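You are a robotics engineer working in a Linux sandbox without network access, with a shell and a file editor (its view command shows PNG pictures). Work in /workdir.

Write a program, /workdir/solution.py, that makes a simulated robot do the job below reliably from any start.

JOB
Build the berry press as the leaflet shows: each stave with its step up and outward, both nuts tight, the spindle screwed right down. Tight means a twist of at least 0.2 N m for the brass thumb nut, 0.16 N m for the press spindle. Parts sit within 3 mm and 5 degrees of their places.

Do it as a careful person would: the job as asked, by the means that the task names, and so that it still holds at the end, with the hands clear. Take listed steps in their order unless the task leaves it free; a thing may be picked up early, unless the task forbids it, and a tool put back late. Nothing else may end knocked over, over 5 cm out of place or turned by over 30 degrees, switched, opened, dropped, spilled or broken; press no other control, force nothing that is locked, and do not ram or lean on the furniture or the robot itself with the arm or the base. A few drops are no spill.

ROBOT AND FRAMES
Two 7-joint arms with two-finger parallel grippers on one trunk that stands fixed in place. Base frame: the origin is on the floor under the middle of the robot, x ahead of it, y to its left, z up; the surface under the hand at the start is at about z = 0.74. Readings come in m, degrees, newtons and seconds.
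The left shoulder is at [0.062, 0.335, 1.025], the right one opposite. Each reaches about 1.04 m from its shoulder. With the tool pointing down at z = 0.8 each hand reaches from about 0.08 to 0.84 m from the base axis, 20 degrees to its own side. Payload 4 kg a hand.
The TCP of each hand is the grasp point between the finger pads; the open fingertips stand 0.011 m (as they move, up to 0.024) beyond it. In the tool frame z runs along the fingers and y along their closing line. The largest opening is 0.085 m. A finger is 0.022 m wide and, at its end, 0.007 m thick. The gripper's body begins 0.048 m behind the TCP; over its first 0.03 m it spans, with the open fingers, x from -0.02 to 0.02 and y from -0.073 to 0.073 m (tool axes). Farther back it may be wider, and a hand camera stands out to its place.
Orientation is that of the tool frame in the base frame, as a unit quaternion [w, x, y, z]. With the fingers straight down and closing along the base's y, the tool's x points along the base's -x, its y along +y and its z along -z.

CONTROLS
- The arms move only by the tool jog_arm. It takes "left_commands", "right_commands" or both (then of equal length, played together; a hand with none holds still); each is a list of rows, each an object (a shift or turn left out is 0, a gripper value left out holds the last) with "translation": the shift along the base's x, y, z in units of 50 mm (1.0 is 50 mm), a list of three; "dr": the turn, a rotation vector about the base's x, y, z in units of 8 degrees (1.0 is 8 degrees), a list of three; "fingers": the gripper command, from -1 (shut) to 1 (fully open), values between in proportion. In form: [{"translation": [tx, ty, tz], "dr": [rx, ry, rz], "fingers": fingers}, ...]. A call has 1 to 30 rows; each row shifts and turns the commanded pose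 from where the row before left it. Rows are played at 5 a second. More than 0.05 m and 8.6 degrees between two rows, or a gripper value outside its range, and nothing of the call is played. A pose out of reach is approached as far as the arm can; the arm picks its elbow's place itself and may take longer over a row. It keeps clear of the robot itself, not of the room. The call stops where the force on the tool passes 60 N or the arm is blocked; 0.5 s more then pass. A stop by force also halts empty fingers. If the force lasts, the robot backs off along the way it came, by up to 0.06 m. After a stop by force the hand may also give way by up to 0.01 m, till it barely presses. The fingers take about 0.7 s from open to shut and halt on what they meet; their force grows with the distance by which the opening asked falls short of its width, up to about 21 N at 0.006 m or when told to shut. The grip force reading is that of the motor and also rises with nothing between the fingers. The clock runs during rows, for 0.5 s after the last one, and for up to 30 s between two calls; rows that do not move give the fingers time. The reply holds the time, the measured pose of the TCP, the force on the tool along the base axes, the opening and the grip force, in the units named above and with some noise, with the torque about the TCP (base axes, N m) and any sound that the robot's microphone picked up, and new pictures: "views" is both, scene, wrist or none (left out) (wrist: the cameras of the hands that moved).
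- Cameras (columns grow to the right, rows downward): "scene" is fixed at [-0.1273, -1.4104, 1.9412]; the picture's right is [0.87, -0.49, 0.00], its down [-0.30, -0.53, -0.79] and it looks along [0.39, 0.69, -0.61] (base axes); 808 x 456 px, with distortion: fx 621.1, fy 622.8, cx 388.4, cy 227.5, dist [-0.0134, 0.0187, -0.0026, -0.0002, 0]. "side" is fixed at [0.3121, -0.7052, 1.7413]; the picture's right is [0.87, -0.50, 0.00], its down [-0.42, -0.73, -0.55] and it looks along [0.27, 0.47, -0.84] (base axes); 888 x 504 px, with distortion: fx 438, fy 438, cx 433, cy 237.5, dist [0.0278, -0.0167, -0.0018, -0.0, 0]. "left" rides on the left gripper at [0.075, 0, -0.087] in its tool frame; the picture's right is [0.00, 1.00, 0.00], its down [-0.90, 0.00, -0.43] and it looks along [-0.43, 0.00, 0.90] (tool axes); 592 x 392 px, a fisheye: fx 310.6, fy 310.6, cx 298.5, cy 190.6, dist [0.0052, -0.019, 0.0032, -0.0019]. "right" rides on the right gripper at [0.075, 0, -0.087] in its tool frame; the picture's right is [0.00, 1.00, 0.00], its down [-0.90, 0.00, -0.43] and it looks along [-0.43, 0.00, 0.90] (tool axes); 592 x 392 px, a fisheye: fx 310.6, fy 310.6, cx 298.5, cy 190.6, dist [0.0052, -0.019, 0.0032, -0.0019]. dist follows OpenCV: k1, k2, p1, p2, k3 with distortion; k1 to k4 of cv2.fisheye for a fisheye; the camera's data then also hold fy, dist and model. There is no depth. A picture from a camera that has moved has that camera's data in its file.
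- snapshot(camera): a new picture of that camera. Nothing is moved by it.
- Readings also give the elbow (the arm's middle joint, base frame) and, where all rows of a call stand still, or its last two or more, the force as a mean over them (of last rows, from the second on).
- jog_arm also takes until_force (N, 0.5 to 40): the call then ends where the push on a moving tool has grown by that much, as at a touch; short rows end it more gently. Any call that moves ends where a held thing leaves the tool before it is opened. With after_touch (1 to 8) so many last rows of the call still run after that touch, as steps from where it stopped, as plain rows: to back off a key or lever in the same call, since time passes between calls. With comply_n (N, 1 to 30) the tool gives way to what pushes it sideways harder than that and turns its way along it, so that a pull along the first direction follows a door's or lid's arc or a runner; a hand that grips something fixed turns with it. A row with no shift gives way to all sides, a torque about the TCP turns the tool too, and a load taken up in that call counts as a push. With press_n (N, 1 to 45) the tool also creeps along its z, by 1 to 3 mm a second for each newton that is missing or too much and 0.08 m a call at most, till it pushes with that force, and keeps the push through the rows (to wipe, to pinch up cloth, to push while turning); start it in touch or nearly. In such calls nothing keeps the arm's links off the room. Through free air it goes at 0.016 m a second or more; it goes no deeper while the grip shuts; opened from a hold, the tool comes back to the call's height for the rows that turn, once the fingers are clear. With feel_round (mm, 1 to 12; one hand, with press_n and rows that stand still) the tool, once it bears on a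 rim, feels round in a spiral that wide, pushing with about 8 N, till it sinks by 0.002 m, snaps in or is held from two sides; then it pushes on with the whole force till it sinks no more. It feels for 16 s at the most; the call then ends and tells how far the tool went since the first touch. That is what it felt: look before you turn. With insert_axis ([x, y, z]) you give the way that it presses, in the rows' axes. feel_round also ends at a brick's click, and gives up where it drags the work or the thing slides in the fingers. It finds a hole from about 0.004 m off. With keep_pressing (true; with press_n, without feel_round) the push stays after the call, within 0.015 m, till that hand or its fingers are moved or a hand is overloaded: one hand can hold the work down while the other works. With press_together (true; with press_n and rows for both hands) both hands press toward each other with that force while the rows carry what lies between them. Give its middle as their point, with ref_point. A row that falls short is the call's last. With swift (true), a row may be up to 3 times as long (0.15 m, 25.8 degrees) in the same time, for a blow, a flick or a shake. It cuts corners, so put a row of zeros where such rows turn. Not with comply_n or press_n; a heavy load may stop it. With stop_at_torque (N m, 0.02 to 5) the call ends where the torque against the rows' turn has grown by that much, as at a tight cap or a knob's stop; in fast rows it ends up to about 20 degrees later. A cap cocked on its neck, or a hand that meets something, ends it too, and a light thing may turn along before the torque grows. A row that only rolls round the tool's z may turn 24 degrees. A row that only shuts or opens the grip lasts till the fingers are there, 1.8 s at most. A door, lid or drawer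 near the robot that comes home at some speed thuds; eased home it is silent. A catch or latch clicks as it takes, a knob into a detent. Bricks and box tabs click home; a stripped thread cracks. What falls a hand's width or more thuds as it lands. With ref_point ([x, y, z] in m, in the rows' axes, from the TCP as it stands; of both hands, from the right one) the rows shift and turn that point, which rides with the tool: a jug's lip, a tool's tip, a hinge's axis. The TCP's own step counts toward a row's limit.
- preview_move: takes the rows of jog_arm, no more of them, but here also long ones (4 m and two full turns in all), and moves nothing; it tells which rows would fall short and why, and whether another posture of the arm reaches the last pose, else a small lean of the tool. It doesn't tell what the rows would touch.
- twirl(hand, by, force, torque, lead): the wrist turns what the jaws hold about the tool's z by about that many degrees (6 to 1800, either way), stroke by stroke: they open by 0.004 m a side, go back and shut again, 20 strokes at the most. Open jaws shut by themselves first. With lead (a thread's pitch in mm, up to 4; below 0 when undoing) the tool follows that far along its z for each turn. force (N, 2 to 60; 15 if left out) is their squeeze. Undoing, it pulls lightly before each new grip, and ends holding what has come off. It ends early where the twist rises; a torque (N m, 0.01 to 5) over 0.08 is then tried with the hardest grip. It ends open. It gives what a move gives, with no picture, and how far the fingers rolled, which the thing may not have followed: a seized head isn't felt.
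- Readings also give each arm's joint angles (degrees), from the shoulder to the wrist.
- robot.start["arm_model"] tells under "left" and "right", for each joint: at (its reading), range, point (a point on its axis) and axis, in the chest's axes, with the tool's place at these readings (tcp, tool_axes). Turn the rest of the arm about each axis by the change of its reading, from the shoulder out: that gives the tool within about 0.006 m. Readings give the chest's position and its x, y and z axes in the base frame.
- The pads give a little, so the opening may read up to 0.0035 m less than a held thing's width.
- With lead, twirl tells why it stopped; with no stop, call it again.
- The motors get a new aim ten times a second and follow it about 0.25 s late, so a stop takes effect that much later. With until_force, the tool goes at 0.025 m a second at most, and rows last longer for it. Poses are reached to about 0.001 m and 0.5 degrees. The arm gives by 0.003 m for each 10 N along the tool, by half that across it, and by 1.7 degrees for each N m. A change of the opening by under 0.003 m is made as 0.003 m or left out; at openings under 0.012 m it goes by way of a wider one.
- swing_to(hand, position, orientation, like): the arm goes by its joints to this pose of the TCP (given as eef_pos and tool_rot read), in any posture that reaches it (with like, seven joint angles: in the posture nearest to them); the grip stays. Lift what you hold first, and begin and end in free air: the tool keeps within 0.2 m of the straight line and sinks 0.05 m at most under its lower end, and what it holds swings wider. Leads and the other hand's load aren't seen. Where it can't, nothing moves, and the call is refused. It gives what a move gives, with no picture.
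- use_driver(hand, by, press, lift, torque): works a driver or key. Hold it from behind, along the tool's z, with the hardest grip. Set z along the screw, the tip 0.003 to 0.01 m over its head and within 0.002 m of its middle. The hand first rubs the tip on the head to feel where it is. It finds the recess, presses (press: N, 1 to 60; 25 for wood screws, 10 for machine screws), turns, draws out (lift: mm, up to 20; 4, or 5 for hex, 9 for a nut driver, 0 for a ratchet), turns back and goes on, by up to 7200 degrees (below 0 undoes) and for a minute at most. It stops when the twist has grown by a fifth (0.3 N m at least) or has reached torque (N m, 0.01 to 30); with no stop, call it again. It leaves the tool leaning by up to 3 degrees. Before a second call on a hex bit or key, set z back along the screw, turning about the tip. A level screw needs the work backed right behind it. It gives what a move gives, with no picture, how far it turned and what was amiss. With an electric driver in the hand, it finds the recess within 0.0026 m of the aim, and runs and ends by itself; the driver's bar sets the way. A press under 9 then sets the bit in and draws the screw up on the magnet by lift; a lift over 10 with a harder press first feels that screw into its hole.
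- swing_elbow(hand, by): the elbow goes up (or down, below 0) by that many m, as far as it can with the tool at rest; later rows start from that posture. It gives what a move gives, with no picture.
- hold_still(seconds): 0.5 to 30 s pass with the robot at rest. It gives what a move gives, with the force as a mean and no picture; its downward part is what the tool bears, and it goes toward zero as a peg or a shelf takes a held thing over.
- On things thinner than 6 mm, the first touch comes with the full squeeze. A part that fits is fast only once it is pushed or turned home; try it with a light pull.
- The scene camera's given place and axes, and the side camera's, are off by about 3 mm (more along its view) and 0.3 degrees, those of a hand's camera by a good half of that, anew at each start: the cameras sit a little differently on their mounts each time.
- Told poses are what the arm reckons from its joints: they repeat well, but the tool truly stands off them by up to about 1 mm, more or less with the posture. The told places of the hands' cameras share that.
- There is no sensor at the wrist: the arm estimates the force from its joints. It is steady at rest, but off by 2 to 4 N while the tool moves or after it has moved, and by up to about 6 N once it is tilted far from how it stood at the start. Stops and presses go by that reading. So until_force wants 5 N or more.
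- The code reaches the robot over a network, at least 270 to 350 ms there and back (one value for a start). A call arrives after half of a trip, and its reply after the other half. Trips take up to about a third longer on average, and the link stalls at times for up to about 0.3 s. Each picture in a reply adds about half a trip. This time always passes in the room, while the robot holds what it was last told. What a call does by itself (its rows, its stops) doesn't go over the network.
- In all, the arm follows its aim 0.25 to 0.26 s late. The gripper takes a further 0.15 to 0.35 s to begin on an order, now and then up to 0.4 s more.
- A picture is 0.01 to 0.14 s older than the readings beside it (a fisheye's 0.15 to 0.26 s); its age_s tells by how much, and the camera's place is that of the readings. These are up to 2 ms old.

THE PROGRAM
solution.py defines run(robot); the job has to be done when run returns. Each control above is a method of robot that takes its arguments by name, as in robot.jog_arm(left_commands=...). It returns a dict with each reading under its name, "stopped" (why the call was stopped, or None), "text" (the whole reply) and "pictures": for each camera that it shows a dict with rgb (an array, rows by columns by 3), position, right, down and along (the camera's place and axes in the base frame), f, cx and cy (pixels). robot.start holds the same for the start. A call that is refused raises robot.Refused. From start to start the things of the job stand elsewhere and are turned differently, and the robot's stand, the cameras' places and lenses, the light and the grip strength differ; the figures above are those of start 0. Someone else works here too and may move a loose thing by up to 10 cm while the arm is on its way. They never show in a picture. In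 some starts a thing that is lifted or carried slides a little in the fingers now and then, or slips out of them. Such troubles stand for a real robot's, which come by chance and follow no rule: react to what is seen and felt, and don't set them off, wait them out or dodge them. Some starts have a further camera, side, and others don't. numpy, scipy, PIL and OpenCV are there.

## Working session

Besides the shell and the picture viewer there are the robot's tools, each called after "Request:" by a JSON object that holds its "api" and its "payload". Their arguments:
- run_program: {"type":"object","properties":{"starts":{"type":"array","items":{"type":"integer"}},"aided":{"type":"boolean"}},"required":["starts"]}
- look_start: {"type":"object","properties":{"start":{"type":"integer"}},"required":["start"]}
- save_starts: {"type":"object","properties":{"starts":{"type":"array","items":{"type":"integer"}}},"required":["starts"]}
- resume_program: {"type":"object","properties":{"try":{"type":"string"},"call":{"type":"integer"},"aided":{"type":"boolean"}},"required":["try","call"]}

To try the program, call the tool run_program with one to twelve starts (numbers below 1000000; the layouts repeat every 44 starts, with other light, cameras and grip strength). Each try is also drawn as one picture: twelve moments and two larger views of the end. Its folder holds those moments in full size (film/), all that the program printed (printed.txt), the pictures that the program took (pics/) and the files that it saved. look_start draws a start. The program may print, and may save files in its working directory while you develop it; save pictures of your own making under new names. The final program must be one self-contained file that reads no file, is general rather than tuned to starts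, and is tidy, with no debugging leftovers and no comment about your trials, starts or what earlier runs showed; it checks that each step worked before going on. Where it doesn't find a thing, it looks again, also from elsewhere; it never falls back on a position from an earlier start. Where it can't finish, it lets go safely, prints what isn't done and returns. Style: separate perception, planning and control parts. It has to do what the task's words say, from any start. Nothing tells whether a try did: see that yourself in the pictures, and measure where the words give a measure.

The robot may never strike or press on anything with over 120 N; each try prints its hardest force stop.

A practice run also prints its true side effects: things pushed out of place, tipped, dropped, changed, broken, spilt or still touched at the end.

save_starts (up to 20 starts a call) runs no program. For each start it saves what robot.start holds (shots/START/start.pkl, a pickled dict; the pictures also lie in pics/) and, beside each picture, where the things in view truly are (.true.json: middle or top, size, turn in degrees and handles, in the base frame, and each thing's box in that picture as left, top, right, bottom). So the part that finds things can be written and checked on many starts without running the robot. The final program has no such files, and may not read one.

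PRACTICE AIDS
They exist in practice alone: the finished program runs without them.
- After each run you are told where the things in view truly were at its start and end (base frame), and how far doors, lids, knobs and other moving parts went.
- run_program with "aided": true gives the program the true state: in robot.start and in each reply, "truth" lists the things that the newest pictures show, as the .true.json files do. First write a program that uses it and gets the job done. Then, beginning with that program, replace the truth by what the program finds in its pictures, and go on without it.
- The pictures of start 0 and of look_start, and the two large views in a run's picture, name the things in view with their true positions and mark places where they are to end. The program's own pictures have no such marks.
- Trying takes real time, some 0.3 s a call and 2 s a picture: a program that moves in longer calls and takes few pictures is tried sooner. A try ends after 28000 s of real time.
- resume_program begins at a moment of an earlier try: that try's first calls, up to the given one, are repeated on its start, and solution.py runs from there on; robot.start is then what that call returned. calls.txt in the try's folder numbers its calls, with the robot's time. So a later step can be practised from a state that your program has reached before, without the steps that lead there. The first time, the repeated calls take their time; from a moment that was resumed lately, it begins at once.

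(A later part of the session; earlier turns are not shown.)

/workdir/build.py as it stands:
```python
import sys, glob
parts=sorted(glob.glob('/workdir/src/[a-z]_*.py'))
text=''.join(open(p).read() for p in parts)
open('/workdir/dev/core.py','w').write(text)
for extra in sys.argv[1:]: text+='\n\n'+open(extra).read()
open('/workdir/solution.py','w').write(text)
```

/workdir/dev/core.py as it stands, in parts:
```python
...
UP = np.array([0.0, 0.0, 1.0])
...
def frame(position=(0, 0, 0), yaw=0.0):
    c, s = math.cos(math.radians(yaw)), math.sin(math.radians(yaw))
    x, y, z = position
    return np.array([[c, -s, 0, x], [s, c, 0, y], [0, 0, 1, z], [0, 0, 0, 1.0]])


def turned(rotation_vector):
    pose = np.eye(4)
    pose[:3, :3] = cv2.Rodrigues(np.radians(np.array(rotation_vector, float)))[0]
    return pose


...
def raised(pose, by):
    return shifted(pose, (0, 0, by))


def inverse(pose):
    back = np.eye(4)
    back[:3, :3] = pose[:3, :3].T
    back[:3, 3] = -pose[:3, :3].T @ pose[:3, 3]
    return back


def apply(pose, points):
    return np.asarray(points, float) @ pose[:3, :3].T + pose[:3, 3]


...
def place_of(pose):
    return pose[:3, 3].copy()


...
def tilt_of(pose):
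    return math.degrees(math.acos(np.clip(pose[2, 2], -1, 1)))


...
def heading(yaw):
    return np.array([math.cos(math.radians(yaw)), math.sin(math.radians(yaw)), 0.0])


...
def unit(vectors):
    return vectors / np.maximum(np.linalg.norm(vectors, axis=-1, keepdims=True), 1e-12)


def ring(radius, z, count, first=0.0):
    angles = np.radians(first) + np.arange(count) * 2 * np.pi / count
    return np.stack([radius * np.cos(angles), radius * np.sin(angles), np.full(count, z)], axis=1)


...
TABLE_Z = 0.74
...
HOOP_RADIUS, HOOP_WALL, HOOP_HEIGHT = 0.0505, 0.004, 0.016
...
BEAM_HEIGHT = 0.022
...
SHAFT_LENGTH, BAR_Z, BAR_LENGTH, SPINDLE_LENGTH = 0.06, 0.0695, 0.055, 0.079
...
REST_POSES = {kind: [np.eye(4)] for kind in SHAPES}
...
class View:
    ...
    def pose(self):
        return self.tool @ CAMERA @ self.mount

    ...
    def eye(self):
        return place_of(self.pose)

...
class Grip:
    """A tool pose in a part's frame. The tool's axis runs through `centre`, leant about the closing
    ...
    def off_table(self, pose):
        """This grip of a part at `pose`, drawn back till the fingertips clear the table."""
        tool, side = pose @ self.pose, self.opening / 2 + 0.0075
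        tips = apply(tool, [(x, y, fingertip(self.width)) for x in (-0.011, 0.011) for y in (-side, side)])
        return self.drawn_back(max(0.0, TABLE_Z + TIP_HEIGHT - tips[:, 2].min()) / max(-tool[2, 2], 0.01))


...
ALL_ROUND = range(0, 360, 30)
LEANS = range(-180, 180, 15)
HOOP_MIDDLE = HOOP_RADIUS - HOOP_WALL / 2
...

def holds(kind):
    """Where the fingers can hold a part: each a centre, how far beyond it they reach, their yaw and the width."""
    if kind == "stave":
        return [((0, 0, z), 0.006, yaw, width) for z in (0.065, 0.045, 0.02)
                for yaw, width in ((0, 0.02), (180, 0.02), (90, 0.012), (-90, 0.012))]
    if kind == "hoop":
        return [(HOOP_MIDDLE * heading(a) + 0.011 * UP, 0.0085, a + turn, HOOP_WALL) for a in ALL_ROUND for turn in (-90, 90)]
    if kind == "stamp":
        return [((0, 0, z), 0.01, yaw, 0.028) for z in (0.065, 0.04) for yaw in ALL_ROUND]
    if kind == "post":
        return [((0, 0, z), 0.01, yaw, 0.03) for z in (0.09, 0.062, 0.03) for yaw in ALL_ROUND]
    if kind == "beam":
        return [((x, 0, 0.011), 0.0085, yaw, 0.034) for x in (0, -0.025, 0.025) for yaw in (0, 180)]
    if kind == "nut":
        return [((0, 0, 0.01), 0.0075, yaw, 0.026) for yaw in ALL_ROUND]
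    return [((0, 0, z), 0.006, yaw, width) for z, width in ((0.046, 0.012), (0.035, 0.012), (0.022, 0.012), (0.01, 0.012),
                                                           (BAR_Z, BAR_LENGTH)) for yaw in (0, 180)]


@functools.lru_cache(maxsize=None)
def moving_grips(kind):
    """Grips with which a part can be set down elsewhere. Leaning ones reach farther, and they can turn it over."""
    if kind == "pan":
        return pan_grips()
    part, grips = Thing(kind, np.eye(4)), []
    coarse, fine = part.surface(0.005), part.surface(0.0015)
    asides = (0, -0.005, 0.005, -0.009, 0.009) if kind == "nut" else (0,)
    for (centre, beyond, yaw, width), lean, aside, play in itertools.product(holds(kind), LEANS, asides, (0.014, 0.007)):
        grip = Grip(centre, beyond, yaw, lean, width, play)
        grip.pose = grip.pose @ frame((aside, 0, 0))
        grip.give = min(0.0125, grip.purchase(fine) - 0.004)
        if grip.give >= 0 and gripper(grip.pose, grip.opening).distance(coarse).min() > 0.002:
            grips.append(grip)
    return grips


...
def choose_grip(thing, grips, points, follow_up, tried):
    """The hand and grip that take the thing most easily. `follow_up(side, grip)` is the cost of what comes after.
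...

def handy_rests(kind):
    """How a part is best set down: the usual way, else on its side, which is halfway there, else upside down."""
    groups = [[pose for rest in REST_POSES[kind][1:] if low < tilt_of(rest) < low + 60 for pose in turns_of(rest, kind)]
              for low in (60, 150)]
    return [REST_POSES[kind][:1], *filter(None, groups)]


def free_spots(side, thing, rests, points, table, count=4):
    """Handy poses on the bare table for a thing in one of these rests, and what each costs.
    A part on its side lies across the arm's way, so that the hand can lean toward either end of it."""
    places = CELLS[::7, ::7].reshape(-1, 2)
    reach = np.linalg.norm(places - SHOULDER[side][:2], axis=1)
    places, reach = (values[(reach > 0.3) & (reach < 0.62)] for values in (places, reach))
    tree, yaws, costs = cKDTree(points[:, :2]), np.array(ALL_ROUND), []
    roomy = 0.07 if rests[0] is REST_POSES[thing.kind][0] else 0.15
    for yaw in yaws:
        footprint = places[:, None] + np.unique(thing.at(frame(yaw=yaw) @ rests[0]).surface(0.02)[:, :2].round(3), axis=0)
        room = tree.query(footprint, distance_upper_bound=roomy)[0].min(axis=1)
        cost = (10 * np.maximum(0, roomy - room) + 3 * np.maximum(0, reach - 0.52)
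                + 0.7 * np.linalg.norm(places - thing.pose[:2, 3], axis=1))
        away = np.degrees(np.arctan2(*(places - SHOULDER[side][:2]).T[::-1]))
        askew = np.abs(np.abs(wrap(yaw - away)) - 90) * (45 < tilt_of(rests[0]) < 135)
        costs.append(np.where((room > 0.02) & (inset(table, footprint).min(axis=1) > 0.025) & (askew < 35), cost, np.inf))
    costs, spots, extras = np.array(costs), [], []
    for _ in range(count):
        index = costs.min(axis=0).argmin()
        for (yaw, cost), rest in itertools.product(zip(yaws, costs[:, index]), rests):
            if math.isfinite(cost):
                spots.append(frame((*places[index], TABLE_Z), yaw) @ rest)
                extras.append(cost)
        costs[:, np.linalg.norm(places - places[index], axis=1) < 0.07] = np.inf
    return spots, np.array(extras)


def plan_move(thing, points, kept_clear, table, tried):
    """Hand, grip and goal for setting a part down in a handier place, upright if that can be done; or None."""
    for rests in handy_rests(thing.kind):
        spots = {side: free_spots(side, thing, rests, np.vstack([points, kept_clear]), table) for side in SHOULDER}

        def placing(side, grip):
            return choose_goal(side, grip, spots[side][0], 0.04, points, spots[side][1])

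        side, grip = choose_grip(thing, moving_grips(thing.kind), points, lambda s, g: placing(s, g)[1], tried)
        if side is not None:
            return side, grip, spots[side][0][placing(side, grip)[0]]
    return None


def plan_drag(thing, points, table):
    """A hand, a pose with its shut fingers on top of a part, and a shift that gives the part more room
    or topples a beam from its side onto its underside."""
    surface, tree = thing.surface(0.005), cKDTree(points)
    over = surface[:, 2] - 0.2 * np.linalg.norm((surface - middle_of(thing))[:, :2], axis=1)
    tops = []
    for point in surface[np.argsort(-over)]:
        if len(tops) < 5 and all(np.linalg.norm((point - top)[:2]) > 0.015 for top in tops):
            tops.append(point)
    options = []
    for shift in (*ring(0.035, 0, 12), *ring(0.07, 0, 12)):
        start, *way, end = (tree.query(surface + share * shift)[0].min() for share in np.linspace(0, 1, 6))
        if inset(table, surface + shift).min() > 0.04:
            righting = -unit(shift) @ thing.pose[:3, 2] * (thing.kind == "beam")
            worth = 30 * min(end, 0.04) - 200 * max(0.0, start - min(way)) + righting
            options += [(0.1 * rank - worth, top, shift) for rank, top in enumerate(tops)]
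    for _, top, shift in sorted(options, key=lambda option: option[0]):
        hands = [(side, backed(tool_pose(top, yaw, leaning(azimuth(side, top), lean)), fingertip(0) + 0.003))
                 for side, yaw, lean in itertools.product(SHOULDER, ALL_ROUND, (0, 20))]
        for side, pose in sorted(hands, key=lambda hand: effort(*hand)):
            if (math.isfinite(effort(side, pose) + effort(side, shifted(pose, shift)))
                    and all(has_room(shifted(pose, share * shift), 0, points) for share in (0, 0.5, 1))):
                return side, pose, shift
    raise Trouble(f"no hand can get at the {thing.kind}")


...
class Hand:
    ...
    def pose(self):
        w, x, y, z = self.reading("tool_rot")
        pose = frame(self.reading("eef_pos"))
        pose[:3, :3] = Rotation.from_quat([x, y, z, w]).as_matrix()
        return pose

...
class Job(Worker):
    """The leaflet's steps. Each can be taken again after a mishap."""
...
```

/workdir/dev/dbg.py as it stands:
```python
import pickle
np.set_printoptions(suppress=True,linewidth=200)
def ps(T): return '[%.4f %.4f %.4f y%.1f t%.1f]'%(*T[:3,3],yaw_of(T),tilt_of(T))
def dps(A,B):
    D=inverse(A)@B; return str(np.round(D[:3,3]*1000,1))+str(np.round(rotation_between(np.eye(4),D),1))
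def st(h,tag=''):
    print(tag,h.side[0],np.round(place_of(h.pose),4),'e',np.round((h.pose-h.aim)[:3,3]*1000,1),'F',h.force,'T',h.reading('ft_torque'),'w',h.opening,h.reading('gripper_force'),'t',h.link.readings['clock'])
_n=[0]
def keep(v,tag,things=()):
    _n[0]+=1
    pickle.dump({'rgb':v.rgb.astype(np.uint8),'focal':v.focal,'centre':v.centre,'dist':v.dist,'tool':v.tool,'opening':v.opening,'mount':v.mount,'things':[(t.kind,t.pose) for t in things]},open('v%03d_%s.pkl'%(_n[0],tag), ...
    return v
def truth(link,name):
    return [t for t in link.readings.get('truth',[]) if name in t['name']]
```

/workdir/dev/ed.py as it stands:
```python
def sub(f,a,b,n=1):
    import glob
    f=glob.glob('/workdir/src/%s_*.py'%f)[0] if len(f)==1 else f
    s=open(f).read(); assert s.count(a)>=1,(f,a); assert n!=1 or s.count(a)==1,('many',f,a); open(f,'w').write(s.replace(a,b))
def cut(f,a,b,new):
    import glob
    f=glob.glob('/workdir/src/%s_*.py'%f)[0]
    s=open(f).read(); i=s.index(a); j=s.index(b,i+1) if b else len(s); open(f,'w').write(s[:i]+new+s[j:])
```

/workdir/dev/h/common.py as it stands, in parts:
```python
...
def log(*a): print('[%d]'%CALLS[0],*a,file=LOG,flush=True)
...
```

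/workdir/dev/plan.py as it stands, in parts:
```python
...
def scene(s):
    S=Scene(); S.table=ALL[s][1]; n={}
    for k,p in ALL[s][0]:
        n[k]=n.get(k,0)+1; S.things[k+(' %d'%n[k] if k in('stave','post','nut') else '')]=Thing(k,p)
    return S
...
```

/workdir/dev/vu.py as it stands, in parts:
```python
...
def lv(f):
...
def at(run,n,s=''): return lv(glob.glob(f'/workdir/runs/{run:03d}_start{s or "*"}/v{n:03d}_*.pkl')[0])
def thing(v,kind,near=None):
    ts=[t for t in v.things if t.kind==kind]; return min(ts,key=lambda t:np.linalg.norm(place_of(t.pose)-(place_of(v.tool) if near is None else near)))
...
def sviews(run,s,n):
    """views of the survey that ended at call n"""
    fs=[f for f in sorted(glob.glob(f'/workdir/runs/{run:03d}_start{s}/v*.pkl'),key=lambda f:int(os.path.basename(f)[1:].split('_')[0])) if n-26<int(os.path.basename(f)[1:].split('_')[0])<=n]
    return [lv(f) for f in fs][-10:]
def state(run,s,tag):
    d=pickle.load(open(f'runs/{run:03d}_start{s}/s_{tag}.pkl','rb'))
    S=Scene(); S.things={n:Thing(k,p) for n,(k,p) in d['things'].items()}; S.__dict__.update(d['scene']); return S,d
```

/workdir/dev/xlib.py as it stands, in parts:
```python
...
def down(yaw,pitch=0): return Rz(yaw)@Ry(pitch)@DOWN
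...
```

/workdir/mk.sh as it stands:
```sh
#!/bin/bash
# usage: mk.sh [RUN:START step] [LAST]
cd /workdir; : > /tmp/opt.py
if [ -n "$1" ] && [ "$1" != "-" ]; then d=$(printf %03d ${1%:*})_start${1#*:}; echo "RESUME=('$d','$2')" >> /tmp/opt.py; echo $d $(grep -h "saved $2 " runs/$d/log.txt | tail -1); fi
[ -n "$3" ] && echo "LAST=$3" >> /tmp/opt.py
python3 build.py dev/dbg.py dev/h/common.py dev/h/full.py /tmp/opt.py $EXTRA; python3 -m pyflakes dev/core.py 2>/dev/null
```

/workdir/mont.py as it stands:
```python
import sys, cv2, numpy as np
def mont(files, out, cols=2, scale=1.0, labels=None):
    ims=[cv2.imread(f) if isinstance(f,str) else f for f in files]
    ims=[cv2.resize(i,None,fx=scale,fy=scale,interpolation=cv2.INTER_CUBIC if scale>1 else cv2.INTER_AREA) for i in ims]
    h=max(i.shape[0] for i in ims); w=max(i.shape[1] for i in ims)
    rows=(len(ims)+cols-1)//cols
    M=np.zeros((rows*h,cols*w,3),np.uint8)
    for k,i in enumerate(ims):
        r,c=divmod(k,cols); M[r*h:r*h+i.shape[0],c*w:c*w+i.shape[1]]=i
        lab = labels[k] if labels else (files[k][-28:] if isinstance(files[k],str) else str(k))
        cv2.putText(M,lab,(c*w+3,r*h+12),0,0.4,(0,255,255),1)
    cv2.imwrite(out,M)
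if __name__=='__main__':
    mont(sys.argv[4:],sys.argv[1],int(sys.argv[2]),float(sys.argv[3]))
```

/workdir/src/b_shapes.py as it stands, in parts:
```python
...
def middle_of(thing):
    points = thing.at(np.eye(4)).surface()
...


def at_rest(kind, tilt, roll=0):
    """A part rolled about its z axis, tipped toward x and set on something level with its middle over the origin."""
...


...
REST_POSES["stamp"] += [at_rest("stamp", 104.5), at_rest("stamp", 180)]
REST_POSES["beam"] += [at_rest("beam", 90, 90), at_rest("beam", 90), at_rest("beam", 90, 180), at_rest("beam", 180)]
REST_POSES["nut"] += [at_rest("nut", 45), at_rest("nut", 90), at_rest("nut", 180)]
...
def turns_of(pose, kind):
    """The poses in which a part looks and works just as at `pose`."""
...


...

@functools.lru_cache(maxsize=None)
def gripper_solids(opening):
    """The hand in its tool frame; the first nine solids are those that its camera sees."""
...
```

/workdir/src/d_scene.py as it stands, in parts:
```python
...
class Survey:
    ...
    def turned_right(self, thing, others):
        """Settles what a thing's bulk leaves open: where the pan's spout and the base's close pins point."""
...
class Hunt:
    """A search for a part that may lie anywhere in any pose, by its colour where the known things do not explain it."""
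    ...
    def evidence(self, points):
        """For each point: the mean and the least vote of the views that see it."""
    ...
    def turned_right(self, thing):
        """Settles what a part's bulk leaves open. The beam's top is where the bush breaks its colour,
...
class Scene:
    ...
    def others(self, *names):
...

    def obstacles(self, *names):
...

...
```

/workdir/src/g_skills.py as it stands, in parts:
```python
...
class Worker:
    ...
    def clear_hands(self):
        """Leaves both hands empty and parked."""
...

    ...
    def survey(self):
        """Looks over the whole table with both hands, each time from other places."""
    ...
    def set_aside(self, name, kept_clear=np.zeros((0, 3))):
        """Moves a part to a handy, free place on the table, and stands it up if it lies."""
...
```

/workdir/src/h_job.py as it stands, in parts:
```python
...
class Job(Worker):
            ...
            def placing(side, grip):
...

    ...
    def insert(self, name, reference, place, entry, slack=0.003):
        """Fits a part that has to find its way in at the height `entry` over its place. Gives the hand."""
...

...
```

```bash
cd /workdir; grep -h "touch \[-0. -0. -9.\]" runs/06[13]_*/log.txt | awk '{printf "%s %s %s | ", $6,$8,$11}' ; echo; cd dev; cat > /tmp/e1.py <<'E'
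from vu import *
import re
for f in sorted(glob.glob('runs/0[56]*/log.txt')):
    L=[l for l in open(f) if 'hunt beam 13' in l]
    run,s=map(int,re.findall(r'(\d+)_start(\d+)',f)[0])
    for l in L:
        n=int(l[1:l.index(']')])
        tags=[x.split()[2] for x in open(f) if x.startswith(f'[{n}] saved r')]
        if not tags: continue
        S,d=state(run,s,tags[0])
        fs=[g for g in sorted(glob.glob(f'runs/{run:03d}_start{s}/v*.pkl'),key=lambda g:int(os.path.basename(g)[1:].split('_')[0])) if int(os.path.basename(g)[1:].split('_')[0])<=n][-13:]
        vs=[lv(g) for g in fs]
        H=Hunt(vs,'beam',S.others('beam'),S.table); t=S['beam']
        mid=frame(middle_of(t.at(np.eye(4)))); bush=ring(0.009,BEAM_HEIGHT,12)
        print(run,s,n,ps(t.pose),[round(float(H.evidence(apply(p,bush))[0].mean()),2) for p in (t.pose,t.pose@mid@turned((180,0,0))@inverse(mid))],'->',round(tilt_of(H.turned_right(t).pose)),flush=True)
E
PYTHONPATH=$PYTHONPATH:. python3 /tmp/e1.py
```

```text
False -9.4 0.9259 | False -9.5 0.9254 | False -9.4 0.9252 | True -3.7 0.9309 | True -3.8 0.9310 | True -4.2 0.9308 | True -3.6 0.9308 | True -4.0 0.9309 | True -4.0 0.9308 | True -4.2 0.9310 | True -3.9 0.9308 | True -4.2 0.9308 | True -3.8 0.9308 | True -4.1 0.9311 | True -4.2 0.9311 | False -9.4 0.9255 | False -8.3 0.9262 | True -3.0 0.7680 | False -9.1 0.9260 | False -9.7 0.9257 | False -8.7 0.9261 | False -9.0 0.9262 | False -8.9 0.9258 | True -4.5 0.9306 | True -4.3 0.9309 | True -4.1 0.9305 | False -9.3 0.9257 | False -7.9 0.9267 | True -4.2 0.9308 | True -4.3 0.9305 | True -3.8 0.9308 | True -4.4 0.9306 | True -4.8 0.9303 | False -9.7 0.9260 | True -4.3 0.9303 | True -5.9 0.9302 | True -4.7 0.9301 | False -8.6 0.9261 | False -9.4 0.9254 | True -4.5 0.9302 | True -4.6 0.9304 | True -4.2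 0.9304 | False -9.4 0.9251 | True -3.4 0.9206 | True -4.8 0.9302 | True -4.8 0.9303 | True -4.6 0.9302 | True -4.8 0.9303 | True -0.1 0.9310 | False -8.5 0.9260 | False -9.3 0.9258 | True -3.0 0.7680 | True -4.2 0.9304 | True -4.7 0.9304 | True -4.5 0.9306 | False -8.5 0.9258 | False -9.6 0.9258 | False -5.3 0.9298 | True -4.3 0.9305 | True -4.8 0.9303 | True -4.1 0.9304 | False -9.0 0.9264 | False -8.7 0.9260 | 
61 23 604 [0.4672 0.3384 0.7400 y179.6 t0.0] [-0.87, -0.06] -> 0
63 22 714 [0.4862 -0.2318 0.7793 y-86.9 t165.5] [0.11, -0.91] -> 15
63 22 800 [0.5292 0.3920 0.7400 y60.4 t0.0] [-0.92, -0.0] -> 0
63 22 850 [0.5368 0.3892 0.7400 y61.2 t0.0] [-0.68, -0.01] -> 0
63 29 145 [0.4806 -0.0500 0.7400 y88.0 t0.0] [-0.88, -0.11] -> 0
63 29 789 [0.4928 -0.0577 0.9528 y61.8 t178.7] [-0.12, -0.91] -> 1
63 29 927 [0.4932 0.2538 0.7400 y179.9 t0.0] [-0.92, 0.0] -> 0
63 30 143 [0.5585 0.4839 0.7400 y-30.0 t0.0] [-0.74, -0.0] -> 0
```

```bash
cd /workdir/dev; cat > /tmp/e1.py <<'E'
from vu import *
import time
for run,s,tag in ((63,22,'17'),(63,29,'17'),(63,1,'17'),(63,30,'0'),(63,13,'17')):
    S,d=state(run,s,tag); t=S['beam']; mid=frame(middle_of(t.at(np.eye(4))))
    t=t.at(t.pose@mid@turned((180,0,0))@inverse(mid))
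    for k in range(3):
        t0=time.time(); r=plan_move(t,S.obstacles('beam'),np.zeros((0,3)),S.table,[])
        if r is None: print(s,'None'); break
        side,g,spot=r; print(s,side,ps(t.pose),'->',ps(spot),'| tool',ps(t.pose@g.pose),ps(spot@g.pose),np.round(place_of(g.pose),3),'%.0fs'%(time.time()-t0))
        t=t.at(spot)
        if tilt_of(spot)<5: break
E
PYTHONPATH=$PYTHONPATH:. python3 /tmp/e1.py
```

```text
22 left [0.4730 -0.2910 0.7620 y90.0 t180.0] -> [0.5780 0.3070 0.8600 y-153.4 t90.0] | tool [0.4730 -0.3002 0.7668 y-90.0 t135.0] [0.5780 0.3022 0.8508 y-90.0 t135.0] [-0.009  0.    -0.005] 8s
22 left [0.5780 0.3070 0.8600 y-153.4 t90.0] -> [0.5780 0.3070 0.8600 y-153.4 t90.0] | tool [0.5780 0.3075 0.8705 y-90.0 t135.0] [0.5780 0.3075 0.8705 y-90.0 t135.0] [0.011 0.    0.   ] 5s
22 left [0.5780 0.3070 0.8600 y-153.4 t90.0] -> [0.5780 0.3070 0.8600 y-153.4 t90.0] | tool [0.5780 0.3075 0.8705 y-90.0 t135.0] [0.5780 0.3075 0.8705 y-90.0 t135.0] [0.011 0.    0.   ] 5s
29 right [0.3890 -0.5010 0.7620 y-90.0 t180.0] -> [0.4785 -0.6595 0.8600 y-3.4 t90.0] | tool [0.3890 -0.5418 0.7668 y-90.0 t135.0] [0.4809 -0.6553 0.9008 y-120.0 t135.0] [ 0.041 -0.    -0.005] 5s
29 right [0.4785 -0.6595 0.8600 y-3.4 t90.0] -> [0.4785 -0.6595 0.8600 y-3.4 t90.0] | tool [0.4677 -0.6781 0.8705 y-120.0 t135.0] [0.4677 -0.6781 0.8705 y-120.0 t135.0] [ 0.011 -0.     0.022] 4s
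29 right [0.4785 -0.6595 0.8600 y-3.4 t90.0] -> [0.4785 -0.6595 0.8600 y-3.4 t90.0] | tool [0.4677 -0.6781 0.8705 y-120.0 t135.0] [0.4677 -0.6781 0.8705 y-120.0 t135.0] [ 0.011 -0.     0.022] 4s
1 left [0.4310 0.5280 0.7620 y180.0 t180.0] -> [0.4995 0.5605 0.8600 y120.0 t90.0] | tool [0.4660 0.5280 0.7682 y-0.0 t150.0] [0.5026 0.5551 0.8950 y120.0 t120.0] [-0.035 -0.    -0.006] 4s
1 left [0.4995 0.5605 0.8600 y120.0 t90.0] -> [0.4940 0.5810 0.8600 y-90.0 t90.0] | tool [0.4993 0.5609 0.8455 y-60.0 t135.0] [0.4940 0.5805 0.8455 y90.0 t135.0] [0.014 0.    0.   ] 5s
1 left [0.4940 0.5810 0.8600 y-90.0 t90.0] -> [0.4845 0.5965 0.8600 y-30.0 t90.0] | tool [0.4940 0.5595 0.8455 y-90.0 t135.0] [0.5031 0.5857 0.8455 y-30.0 t135.0] [ 0.014 -0.     0.022] 4s
30 left [0.5118 -0.0220 0.7620 y84.6 t180.0] -> [0.5360 0.5800 0.8600 y-153.4 t90.0] | tool [0.5104 -0.0370 0.7682 y-95.4 t150.0] [0.5360 0.5738 0.8450 y-90.0 t120.0] [-0.015  0.    -0.006] 9s
30 left [0.5360 0.5800 0.8600 y-153.4 t90.0] -> [0.5360 0.5800 0.8600 y-153.4 t90.0] | tool [0.5360 0.5805 0.8705 y-90.0 t135.0] [0.5360 0.5805 0.8705 y-90.0 t135.0] [0.011 0.    0.   ] 3s
30 left [0.5360 0.5800 0.8600 y-153.4 t90.0] -> [0.5360 0.5800 0.8600 y-153.4 t90.0] | tool [0.5360 0.5805 0.8705 y-90.0 t135.0] [0.5360 0.5805 0.8705 y-90.0 t135.0] [0.011 0.    0.   ] 3s
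13 left [0.3890 0.4020 0.7620 y-90.0 t180.0] -> [0.5150 0.4540 0.8600 y90.0 t90.0] | tool [0.3890 0.4428 0.7668 y90.0 t135.0] [0.5150 0.4492 0.9008 y90.0 t135.0] [-0.041 -0.    -0.005] 6s
13 left [0.5150 0.4540 0.8600 y90.0 t90.0] -> [0.5095 0.4535 0.8600 y-60.0 t90.0] | tool [0.5150 0.4755 0.8705 y90.0 t135.0] [0.5203 0.4349 0.8705 y-60.0 t135.0] [-0.011 -0.     0.022] 4s
13 left [0.5095 0.4535 0.8600 y-60.0 t90.0] -> [0.5095 0.4535 0.8600 y-60.0 t90.0] | tool [0.5203 0.4349 0.8705 y-60.0 t135.0] [0.5203 0.4349 0.8705 y-60.0 t135.0] [-0.011 -0.     0.022] 4s
```

```bash
cd /workdir; cat > /tmp/ed1.py <<'E'
import sys; sys.path.insert(0,'/workdir/dev')
from ed import *
sub('e','''        side, grip = choose_grip(thing, moving_grips(thing.kind), points, lambda s, g: placing(s, g)[1], tried)
''','''        grips = [max((grip.off_table(raised(rest, TABLE_Z)) for rest in rests), key=lambda grip: grip.give)
                 for grip in moving_grips(thing.kind)]
        side, grip = choose_grip(thing, grips, points, lambda s, g: placing(s, g)[1], tried)
''')
E
python3 /tmp/ed1.py; python3 build.py; cd dev; PYTHONPATH=$PYTHONPATH:. python3 /tmp/e1.py
```

```text
22 left [0.4730 -0.2910 0.7620 y90.0 t180.0] -> [0.5780 0.3070 0.8600 y-153.4 t90.0] | tool [0.4730 -0.3002 0.7668 y-90.0 t135.0] [0.5780 0.3022 0.8508 y-90.0 t135.0] [-0.009  0.    -0.005] 7s
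22 left [0.5780 0.3070 0.8600 y-153.4 t90.0] -> [0.5780 0.2970 0.7400 y-150.0 t0.0] | tool [0.5780 0.3352 0.8450 y90.0 t120.0] [0.5910 0.3045 0.7682 y30.0 t150.0] [-0.015 -0.     0.028] 2s
29 right [0.3890 -0.5010 0.7620 y-90.0 t180.0] -> [0.4785 -0.6595 0.8600 y-3.4 t90.0] | tool [0.3890 -0.5418 0.7668 y-90.0 t135.0] [0.4809 -0.6553 0.9008 y-120.0 t135.0] [ 0.041 -0.    -0.005] 5s
29 right [0.4785 -0.6595 0.8600 y-3.4 t90.0] -> [0.4100 -0.6060 0.7400 y-90.0 t0.0] | tool [0.4651 -0.6827 0.9008 y60.0 t135.0] [0.4100 -0.6468 0.7668 y-90.0 t135.0] [0.041 0.    0.027] 1s
1 left [0.4310 0.5280 0.7620 y180.0 t180.0] -> [0.4995 0.5605 0.8600 y120.0 t90.0] | tool [0.4660 0.5280 0.7682 y-0.0 t150.0] [0.5026 0.5551 0.8950 y120.0 t120.0] [-0.035 -0.    -0.006] 4s
1 left [0.4995 0.5605 0.8600 y120.0 t90.0] -> [0.4940 0.5700 0.7400 y-30.0 t0.0] | tool [0.4854 0.5849 0.8450 y120.0 t120.0] [0.5070 0.5625 0.7682 y-30.0 t150.0] [ 0.015 -0.     0.028] 2s
30 left [0.5118 -0.0220 0.7620 y84.6 t180.0] -> [0.5360 0.5800 0.8600 y-153.4 t90.0] | tool [0.5104 -0.0370 0.7682 y-95.4 t150.0] [0.5360 0.5738 0.8450 y-90.0 t120.0] [-0.015  0.    -0.006] 9s
30 left [0.5360 0.5800 0.8600 y-153.4 t90.0] -> [0.5780 0.4860 0.7400 y120.0 t0.0] | tool [0.5360 0.6068 0.8508 y90.0 t135.0] [0.5826 0.4780 0.7668 y-60.0 t135.0] [-0.009 -0.     0.027] 1s
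13 left [0.3890 0.4020 0.7620 y-90.0 t180.0] -> [0.5150 0.4540 0.8600 y90.0 t90.0] | tool [0.3890 0.4428 0.7668 y90.0 t135.0] [0.5150 0.4492 0.9008 y90.0 t135.0] [-0.041 -0.    -0.005] 6s
13 left [0.5150 0.4540 0.8600 y90.0 t90.0] -> [0.5150 0.4440 0.7400 y120.0 t0.0] | tool [0.5150 0.4808 0.9008 y-90.0 t135.0] [0.5354 0.4087 0.7668 y-60.0 t135.0] [-0.041  0.     0.027] 2s
```

```bash
cd /workdir; cat > /tmp/ed1.py <<'E'
import sys; sys.path.insert(0,'/workdir/dev')
from ed import *
cut('e','def holds(kind):','@functools.lru_cache(maxsize=None)\ndef moving_grips','''def holds(kind):
    """Where the fingers can hold a part: each a frame with y along their closing line,
    how far they reach beyond its origin, and the width."""
    if kind == "stave":
        return [(frame(z * UP, yaw), 0.006, width) for z in (0.065, 0.045, 0.02)
                for yaw, width in ((0, 0.02), (180, 0.02), (90, 0.012), (-90, 0.012))]
    if kind == "hoop":
        return [(frame(HOOP_MIDDLE * heading(a) + 0.011 * UP, a + turn), 0.0085, HOOP_WALL) for a in ALL_ROUND for turn in (-90, 90)]
    if kind == "stamp":
        return [(frame(z * UP, yaw), 0.01, 0.028) for z in (0.065, 0.04) for yaw in ALL_ROUND]
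    if kind == "post":
        return [(frame(z * UP, yaw), 0.01, 0.03) for z in (0.09, 0.062, 0.03) for yaw in ALL_ROUND]
    if kind == "beam":
        return [(frame((x, 0, BEAM_HEIGHT / 2), yaw) @ turned((roll, 0, 0)), 0.0085, width)
                for x in (0, -0.025, 0.025) for yaw in (0, 180) for roll, width in ((0, 0.034), (90, BEAM_HEIGHT))]
    if kind == "nut":
        return [(frame(0.01 * UP, yaw), 0.0075, 0.026) for yaw in ALL_ROUND]
    return [(frame(z * UP, yaw), 0.006, width) for yaw in (0, 180)
            for z, width in ((0.046, 0.012), (0.035, 0.012), (0.022, 0.012), (0.01, 0.012), (BAR_Z, BAR_LENGTH))]


''')
sub('e','''    for (centre, beyond, yaw, width), lean, aside, play in itertools.product(holds(kind), LEANS, asides, (0.014, 0.007)):
        grip = Grip(centre, beyond, yaw, lean, width, play)
        grip.pose = grip.pose @ frame((aside, 0, 0))
''','''    for (hold, beyond, width), lean, aside, play in itertools.product(holds(kind), LEANS, asides, (0.014, 0.007)):
        grip = Grip((0, 0, 0), beyond, 0, lean, width, play)
        grip.pose = hold @ grip.pose @ frame((aside, 0, 0))
''')
sub('e','''    """A hand, a pose with its shut fingers on top of a part, and a shift that gives the part more room
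    or topples a beam from its side onto its underside."""''','''    """A hand, a pose with its shut fingers on top of a part, and a shift that gives the part more room."""''')
sub('e','''            righting = -unit(shift) @ thing.pose[:3, 2] * (thing.kind == "beam")
            worth = 30 * min(end, 0.04) - 200 * max(0.0, start - min(way)) + righting
''','''            worth = 30 * min(end, 0.04) - 200 * max(0.0, start - min(way))
''')
E
python3 /tmp/ed1.py; python3 build.py; cd dev; sed -i 's/turned((180,0,0))/turned((90,0,0))/; s/^    for k in range(3):/    t=t.at(raised(t.pose,0.006))\n    for k in range(3):/' /tmp/e1.py; PYTHONPATH=$PYTHONPATH:. python3 /tmp/e1.py
```

```text
22 left [0.4620 -0.2910 0.7570 y90.0 t90.0] -> [0.5835 0.3925 0.7570 y-150.0 t90.0] | tool [0.4730 -0.2619 0.7722 y-90.0 t165.0] [0.5528 0.3875 0.7722 y30.0 t165.0] [0.029 0.015 0.011] 3s
22 left [0.5835 0.3925 0.7570 y-150.0 t90.0] -> [0.5780 0.3700 0.7570 y180.0 t90.0] | tool [0.5997 0.4145 0.7728 y30.0 t180.0] [0.6030 0.3810 0.7728 y-0.0 t180.0] [-0.025  0.016  0.011] 1s
22 left [0.5780 0.3700 0.7570 y180.0 t90.0] -> [0.5780 0.3490 0.7570 y180.0 t90.0] | tool [0.6030 0.3810 0.7728 y-0.0 t180.0] [0.6030 0.3600 0.7728 y-0.0 t180.0] [-0.025  0.016  0.011] 1s
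29 right [0.4000 -0.5010 0.7570 y-90.0 t90.0] -> [0.4675 -0.6785 0.7570 y150.0 t90.0] | tool [0.3890 -0.4760 0.7728 y90.0 t180.0] [0.4947 -0.6815 0.7728 y-30.0 t180.0] [-0.025  0.016  0.011] 2s
29 right [0.4675 -0.6785 0.7570 y150.0 t90.0] -> [0.4675 -0.6785 0.7570 y150.0 t90.0] | tool [0.4947 -0.6815 0.7728 y-30.0 t180.0] [0.4947 -0.6815 0.7728 y-30.0 t180.0] [-0.025  0.016  0.011] 2s
29 right [0.4675 -0.6785 0.7570 y150.0 t90.0] -> [0.4675 -0.6785 0.7570 y150.0 t90.0] | tool [0.4947 -0.6815 0.7728 y-30.0 t180.0] [0.4947 -0.6815 0.7728 y-30.0 t180.0] [-0.025  0.016  0.011] 2s
1 left [0.4310 0.5170 0.7570 y180.0 t90.0] -> [0.4365 0.4975 0.7570 y-150.0 t90.0] | tool [0.4560 0.5280 0.7728 y-0.0 t180.0] [0.4527 0.5195 0.7728 y30.0 t180.0] [-0.025  0.016  0.011] 1s
1 left [0.4365 0.4975 0.7570 y-150.0 t90.0] -> [0.4365 0.4975 0.7570 y-150.0 t90.0] | tool [0.4527 0.5195 0.7728 y30.0 t180.0] [0.4527 0.5195 0.7728 y30.0 t180.0] [-0.025  0.016  0.011] 1s
1 left [0.4365 0.4975 0.7570 y-150.0 t90.0] -> [0.4365 0.4975 0.7570 y-150.0 t90.0] | tool [0.4527 0.5195 0.7728 y30.0 t180.0] [0.4527 0.5195 0.7728 y30.0 t180.0] [-0.025  0.016  0.011] 1s
30 left [0.5009 -0.0210 0.7570 y84.6 t90.0] -> [0.5360 0.5800 0.7570 y180.0 t90.0] | tool [0.5095 -0.0469 0.7728 y-95.4 t180.0] [0.5610 0.5910 0.7728 y-0.0 t180.0] [-0.025  0.016  0.011] 2s
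30 left [0.5360 0.5800 0.7570 y180.0 t90.0] -> [0.5360 0.5800 0.7570 y180.0 t90.0] | tool [0.5610 0.5910 0.7728 y-0.0 t180.0] [0.5610 0.5910 0.7728 y-0.0 t180.0] [-0.025  0.016  0.011] 2s
30 left [0.5360 0.5800 0.7570 y180.0 t90.0] -> [0.5360 0.5800 0.7570 y180.0 t90.0] | tool [0.5610 0.5910 0.7728 y-0.0 t180.0] [0.5610 0.5910 0.7728 y-0.0 t180.0] [-0.025  0.016  0.011] 2s
13 left [0.4000 0.4020 0.7570 y-90.0 t90.0] -> [0.4785 0.3925 0.7570 y-150.0 t90.0] | tool [0.3890 0.4270 0.7728 y90.0 t180.0] [0.4947 0.4145 0.7728 y30.0 t180.0] [-0.025  0.016  0.011] 1s
13 left [0.4785 0.3925 0.7570 y-150.0 t90.0] -> [0.4785 0.3925 0.7570 y-150.0 t90.0] | tool [0.4947 0.4145 0.7728 y30.0 t180.0] [0.4947 0.4145 0.7728 y30.0 t180.0] [-0.025  0.016  0.011] 1s
13 left [0.4785 0.3925 0.7570 y-150.0 t90.0] -> [0.4785 0.3925 0.7570 y-150.0 t90.0] | tool [0.4947 0.4145 0.7728 y30.0 t180.0] [0.4947 0.4145 0.7728 y30.0 t180.0] [-0.025  0.016  0.011] 1s
```

```bash
cd /workdir; cat > /tmp/ed1.py <<'E'
import sys; sys.path.insert(0,'/workdir/dev')
from ed import *
cut('e','def handy_rests(kind):','def free_spots','''def handy_rests(kind):
    """How a part is best set down: the usual way, else halfway there, else upside down. Each is a list of like poses."""
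    return [REST_POSES[kind][:1], *(turns_of(rest, kind) for rest in REST_POSES[kind][1:] if tilt_of(rest) > 60)]


''')
sub('b','''[at_rest("beam", 90, 90), at_rest("beam", 90), at_rest("beam", 90, 180), at_rest("beam", 180)]''','''[at_rest("beam", 90), at_rest("beam", 90, 90), at_rest("beam", 180)]''')
E
python3 /tmp/ed1.py; python3 build.py; cd dev; PYTHONPATH=$PYTHONPATH:. python3 /tmp/e1.py | cut -c1-200
cat > h/x.py <<'E'
_hr=handy_rests; FORCE=[None]
def handy_rests(kind):
    r=_hr(kind); return r if FORCE[0] is None else r[FORCE[0]:FORCE[0]+1]
def flips(job):
    name='beam'
    def state(): log('STATE',name,ps(job.scene[name].pose) if name in job.scene.things else None)
    def until(test,force):
        for k in range(4):
            if name in job.scene.things and test(job.scene[name].pose): return True
            FORCE[0]=force
            try: job.set_aside(name)
            except Trouble:
                job.clear_hands(); job.survey()
            state()
        return False
    for goal,test in ((3,lambda p:p[2,2]<-0.9),(2,lambda p:abs(p[2,1])>0.9)):
        job.tried_grips=[]
        until(lambda p:abs(p[2,0])>0.9,1); until(test,goal); log('FLIPPED'); job.tried_grips=[]
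        log('RESULT',until(lambda p:p[2,2]>0.99,None))
_js=Job.steps
def _xs(self): return _js(self)[:1]+[('flips',lambda:flips(self))]
Job.steps=_xs
TRIES=2
E
cd ..; EXTRA=dev/h/x.py ./mk.sh
```

```text
22 left [0.4620 -0.2910 0.7570 y90.0 t90.0] -> [0.5515 0.3275 0.8600 y56.6 t90.0] | tool [0.4730 -0.2799 0.7681 y-90.0 t135.0] [0.5474 0.3124 0.8711 y-150.0 t135.0] [0.011 0.011 0.011] 5s
22 left [0.5515 0.3275 0.8600 y56.6 t90.0] -> [0.5570 0.3390 0.7400 y60.0 t0.0] | tool [0.5649 0.3043 0.8758 y120.0 t135.0] [0.5649 0.3527 0.7668 y60.0 t135.0] [0.016 0.    0.027] 2s
29 right [0.4000 -0.5010 0.7570 y-90.0 t90.0] -> [0.3795 -0.5485 0.8600 y146.6 t90.0] | tool [0.3890 -0.4871 0.7681 y90.0 t135.0] [0.3946 -0.5526 0.8461 y-60.0 t135.0] [-0.014  0.011  0.011] 3s
29 right [0.3795 -0.5485 0.8600 y146.6 t90.0] -> [0.3890 -0.5430 0.7400 y-90.0 t0.0] | tool [0.4027 -0.5351 0.8758 y-150.0 t135.0] [0.3890 -0.5588 0.7668 y-90.0 t135.0] [0.016 0.    0.027] 1s
1 left [0.4310 0.5170 0.7570 y180.0 t90.0] -> [0.4730 0.5590 0.8600 y90.0 t90.0] | tool [0.4671 0.5280 0.7681 y-0.0 t135.0] [0.4619 0.5700 0.8961 y-0.0 t135.0] [-0.036  0.011  0.011] 2s
1 left [0.4730 0.5590 0.8600 y90.0 t90.0] -> [0.5360 0.5070 0.7400 y-60.0 t0.0] | tool [0.4730 0.5858 0.8508 y90.0 t135.0] [0.5406 0.4990 0.7668 y-60.0 t135.0] [ 0.009 -0.     0.027] 1s
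30 left [0.5009 -0.0210 0.7570 y84.6 t90.0] -> [0.4940 0.6020 0.8600 y26.6 t90.0] | tool [0.5129 -0.0109 0.7681 y-95.4 t135.0] [0.4829 0.5910 0.8711 y180.0 t135.0] [0.011 0.011 0.011] 5s
30 left [0.4940 0.6020 0.8600 y26.6 t90.0] -> [0.5780 0.4860 0.7400 y150.0 t0.0] | tool [0.4940 0.5738 0.8450 y-90.0 t120.0] [0.5910 0.4785 0.7682 y-30.0 t150.0] [-0.015 -0.     0.028] 1s
13 left [0.4000 0.4020 0.7570 y-90.0 t90.0] -> [0.4575 0.3485 0.8600 y-120.0 t90.0] | tool [0.3890 0.4381 0.7681 y90.0 t135.0] [0.4616 0.3334 0.8961 y150.0 t135.0] [-0.036  0.011  0.011] 4s
13 left [0.4575 0.3485 0.8600 y-120.0 t90.0] -> [0.5150 0.2970 0.7400 y60.0 t0.0] | tool [0.4434 0.3241 0.8450 y-120.0 t120.0] [0.5225 0.3100 0.7682 y60.0 t150.0] [ 0.015 -0.     0.028] 2s
```

Request:
{"api": "run_program", "payload": {"starts": [0,28,11]}}

```text
start 0: the program ran to its end; ended at 1331 s after 539 calls; force stops 0; side effects: none; picture: runs/064_start0/film.png
truly, at the start (base frame, m): press base middle [0.694, -0.103, 0.836], turned -90.0 degrees; juice pan middle [0.614, 0.151, 0.755], turned -87.0 degrees; basket stave middle [0.602, -0.279, 0.792], turned -90.0 degrees; basket stave middle [0.602, -0.321, 0.792], turned -90.0 degrees; basket stave middle [0.602, -0.363, 0.792], turned -90.0 degrees; basket stave middle [0.602, -0.405, 0.792], turned -90.0 degrees; basket stave middle [0.602, -0.447, 0.792], turned -90.0 degrees; basket stave middle [0.654, -0.279, 0.792], turned -90.0 degrees; basket stave middle [0.654, -0.321, 0.792], turned -90.0 degrees; basket stave middle [0.654, -0.363, 0.792], turned -90.0 degrees; basket stave middle [0.654, -0.405, 0.792], turned -90.0 degrees; basket stave middle [0.654, -0.447, 0.792], turned -90.0 degrees; green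 hoop middle [0.887, 0.249, 0.748], turned -174.0 degrees; press stamp middle [0.466, 0.092, 0.788], turned 159.0 degrees; press post middle [0.462, -0.045, 0.802], turned -164.0 degrees; press post middle [0.452, 0.262, 0.802], turned 46.0 degrees
truly, at the end (base frame, m): press base middle [0.694, -0.103, 0.836], turned -90.0 degrees; juice pan middle [0.614, 0.151, 0.755], turned -87.0 degrees; basket stave middle [0.602, -0.279, 0.792], turned -90.0 degrees; basket stave middle [0.602, -0.321, 0.792], turned -90.0 degrees; basket stave middle [0.602, -0.363, 0.792], turned -90.0 degrees; basket stave middle [0.602, -0.405, 0.792], turned -90.0 degrees; basket stave middle [0.602, -0.447, 0.792], turned -90.0 degrees; basket stave middle [0.654, -0.279, 0.792], turned -90.0 degrees; basket stave middle [0.654, -0.321, 0.792], turned -90.0 degrees; basket stave middle [0.654, -0.363, 0.792], turned -90.0 degrees; basket stave middle [0.654, -0.405, 0.792], turned -90.0 degrees; basket stave middle [0.654, -0.447, 0.792], turned -90.0 degrees; green hoop middle [0.887, 0.249, 0.748], turned -174.0 degrees; press stamp middle [0.466, 0.092, 0.788], turned 159.0 degrees; press post middle [0.462, -0.045, 0.802], turned -164.0 degrees; press post middle [0.452, 0.262, 0.802], turned 46.0 degrees
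The press is built.

start 28: the program ran to its end; ended at 1157 s after 461 calls; force stops 0; side effects: none; picture: runs/064_start28/film.png
truly, at the start (base frame, m): press base middle [0.56, 0.053, 0.836], turned -79.0 degrees; juice pan middle [0.556, 0.304, 0.755], turned 95.0 degrees; basket stave middle [0.591, -0.173, 0.792], turned -87.0 degrees; basket stave middle [0.594, -0.215, 0.792], turned -87.0 degrees; basket stave middle [0.596, -0.257, 0.792], turned -87.0 degrees; basket stave middle [0.599, -0.299, 0.792], turned -87.0 degrees; basket stave middle [0.601, -0.341, 0.792], turned -87.0 degrees; basket stave middle [0.643, -0.17, 0.792], turned -87.0 degrees; basket stave middle [0.646, -0.212, 0.792], turned -87.0 degrees; basket stave middle [0.648, -0.254, 0.792], turned -87.0 degrees; basket stave middle [0.651, -0.296, 0.792], turned -87.0 degrees; basket stave middle [0.653, -0.338, 0.792], turned -87.0 degrees; green hoop middle [0.518, 0.462, 0.748], turned -74.0 degrees; press stamp middle [0.364, 0.336, 0.788], turned -91.0 degrees; press post middle [0.619, 0.505, 0.802], turned 90.0 degrees; press post middle [0.429, 0.255, 0.802], turned -61.0 degrees
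truly, at the end (base frame, m): press base middle [0.56, 0.053, 0.836], turned -79.0 degrees; juice pan middle [0.556, 0.304, 0.755], turned 95.0 degrees; basket stave middle [0.591, -0.173, 0.792], turned -87.0 degrees; basket stave middle [0.594, -0.215, 0.792], turned -87.0 degrees; basket stave middle [0.596, -0.257, 0.792], turned -87.0 degrees; basket stave middle [0.599, -0.299, 0.792], turned -87.0 degrees; basket stave middle [0.601, -0.341, 0.792], turned -87.0 degrees; basket stave middle [0.643, -0.17, 0.792], turned -87.0 degrees; basket stave middle [0.646, -0.212, 0.792], turned -87.0 degrees; basket stave middle [0.648, -0.254, 0.792], turned -87.0 degrees; basket stave middle [0.651, -0.296, 0.792], turned -87.0 degrees; basket stave middle [0.653, -0.338, 0.792], turned -87.0 degrees; green hoop middle [0.518, 0.462, 0.748], turned -74.0 degrees; press stamp middle [0.364, 0.336, 0.788], turned -91.0 degrees; press post middle [0.619, 0.505, 0.802], turned 90.0 degrees; press post middle [0.429, 0.255, 0.802], turned -61.0 degrees
The press is built.

start 11: the program ran to its end; ended at 1518 s after 595 calls; force stops 0; side effects: none; picture: runs/064_start11/film.png
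truly, at the start (base frame, m): press base middle [0.667, -0.07, 0.836], turned -2.0 degrees; juice pan middle [0.646, 0.168, 0.755], turned 5.0 degrees; basket stave middle [0.618, -0.319, 0.792], turned -59.0 degrees; basket stave middle [0.64, -0.355, 0.792], turned -59.0 degrees; basket stave middle [0.661, -0.391, 0.792], turned -59.0 degrees; basket stave middle [0.682, -0.428, 0.792], turned -59.0 degrees; basket stave middle [0.704, -0.464, 0.792], turned -59.0 degrees; basket stave middle [0.663, -0.293, 0.792], turned -59.0 degrees; basket stave middle [0.684, -0.329, 0.792], turned -59.0 degrees; basket stave middle [0.706, -0.365, 0.792], turned -59.0 degrees; basket stave middle [0.727, -0.401, 0.792], turned -59.0 degrees; basket stave middle [0.748, -0.437, 0.792], turned -59.0 degrees; green hoop middle [0.871, 0.401, 0.748], turned -86.0 degrees; press stamp middle [0.468, 0.144, 0.788], turned 169.0 degrees; press post middle [0.455, -0.028, 0.802], turned 170.0 degrees; press post middle [0.554, 0.411, 0.802], turned 147.0 degrees
truly, at the end (base frame, m): press base middle [0.667, -0.07, 0.836], turned -2.0 degrees; juice pan middle [0.646, 0.168, 0.755], turned 5.0 degrees; basket stave middle [0.618, -0.319, 0.792], turned -59.0 degrees; basket stave middle [0.64, -0.355, 0.792], turned -59.0 degrees; basket stave middle [0.661, -0.391, 0.792], turned -59.0 degrees; basket stave middle [0.682, -0.428, 0.792], turned -59.0 degrees; basket stave middle [0.704, -0.464, 0.792], turned -59.0 degrees; basket stave middle [0.663, -0.293, 0.792], turned -59.0 degrees; basket stave middle [0.684, -0.329, 0.792], turned -59.0 degrees; basket stave middle [0.706, -0.365, 0.792], turned -59.0 degrees; basket stave middle [0.727, -0.401, 0.792], turned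 -59.0 degrees; basket stave middle [0.748, -0.437, 0.792], turned -59.0 degrees; green hoop middle [0.871, 0.401, 0.748], turned -86.0 degrees; press stamp middle [0.468, 0.144, 0.788], turned 169.0 degrees; press post middle [0.455, -0.028, 0.802], turned 170.0 degrees; press post middle [0.554, 0.411, 0.802], turned 147.0 degrees
Trouble: not seen: stave 1, stave 2, stave 3, stave 4, stave 5, stave 6, stave 7, stave 8, stave 9, stave 10, spindle, nut 1, nut 2.
The press is built.
```

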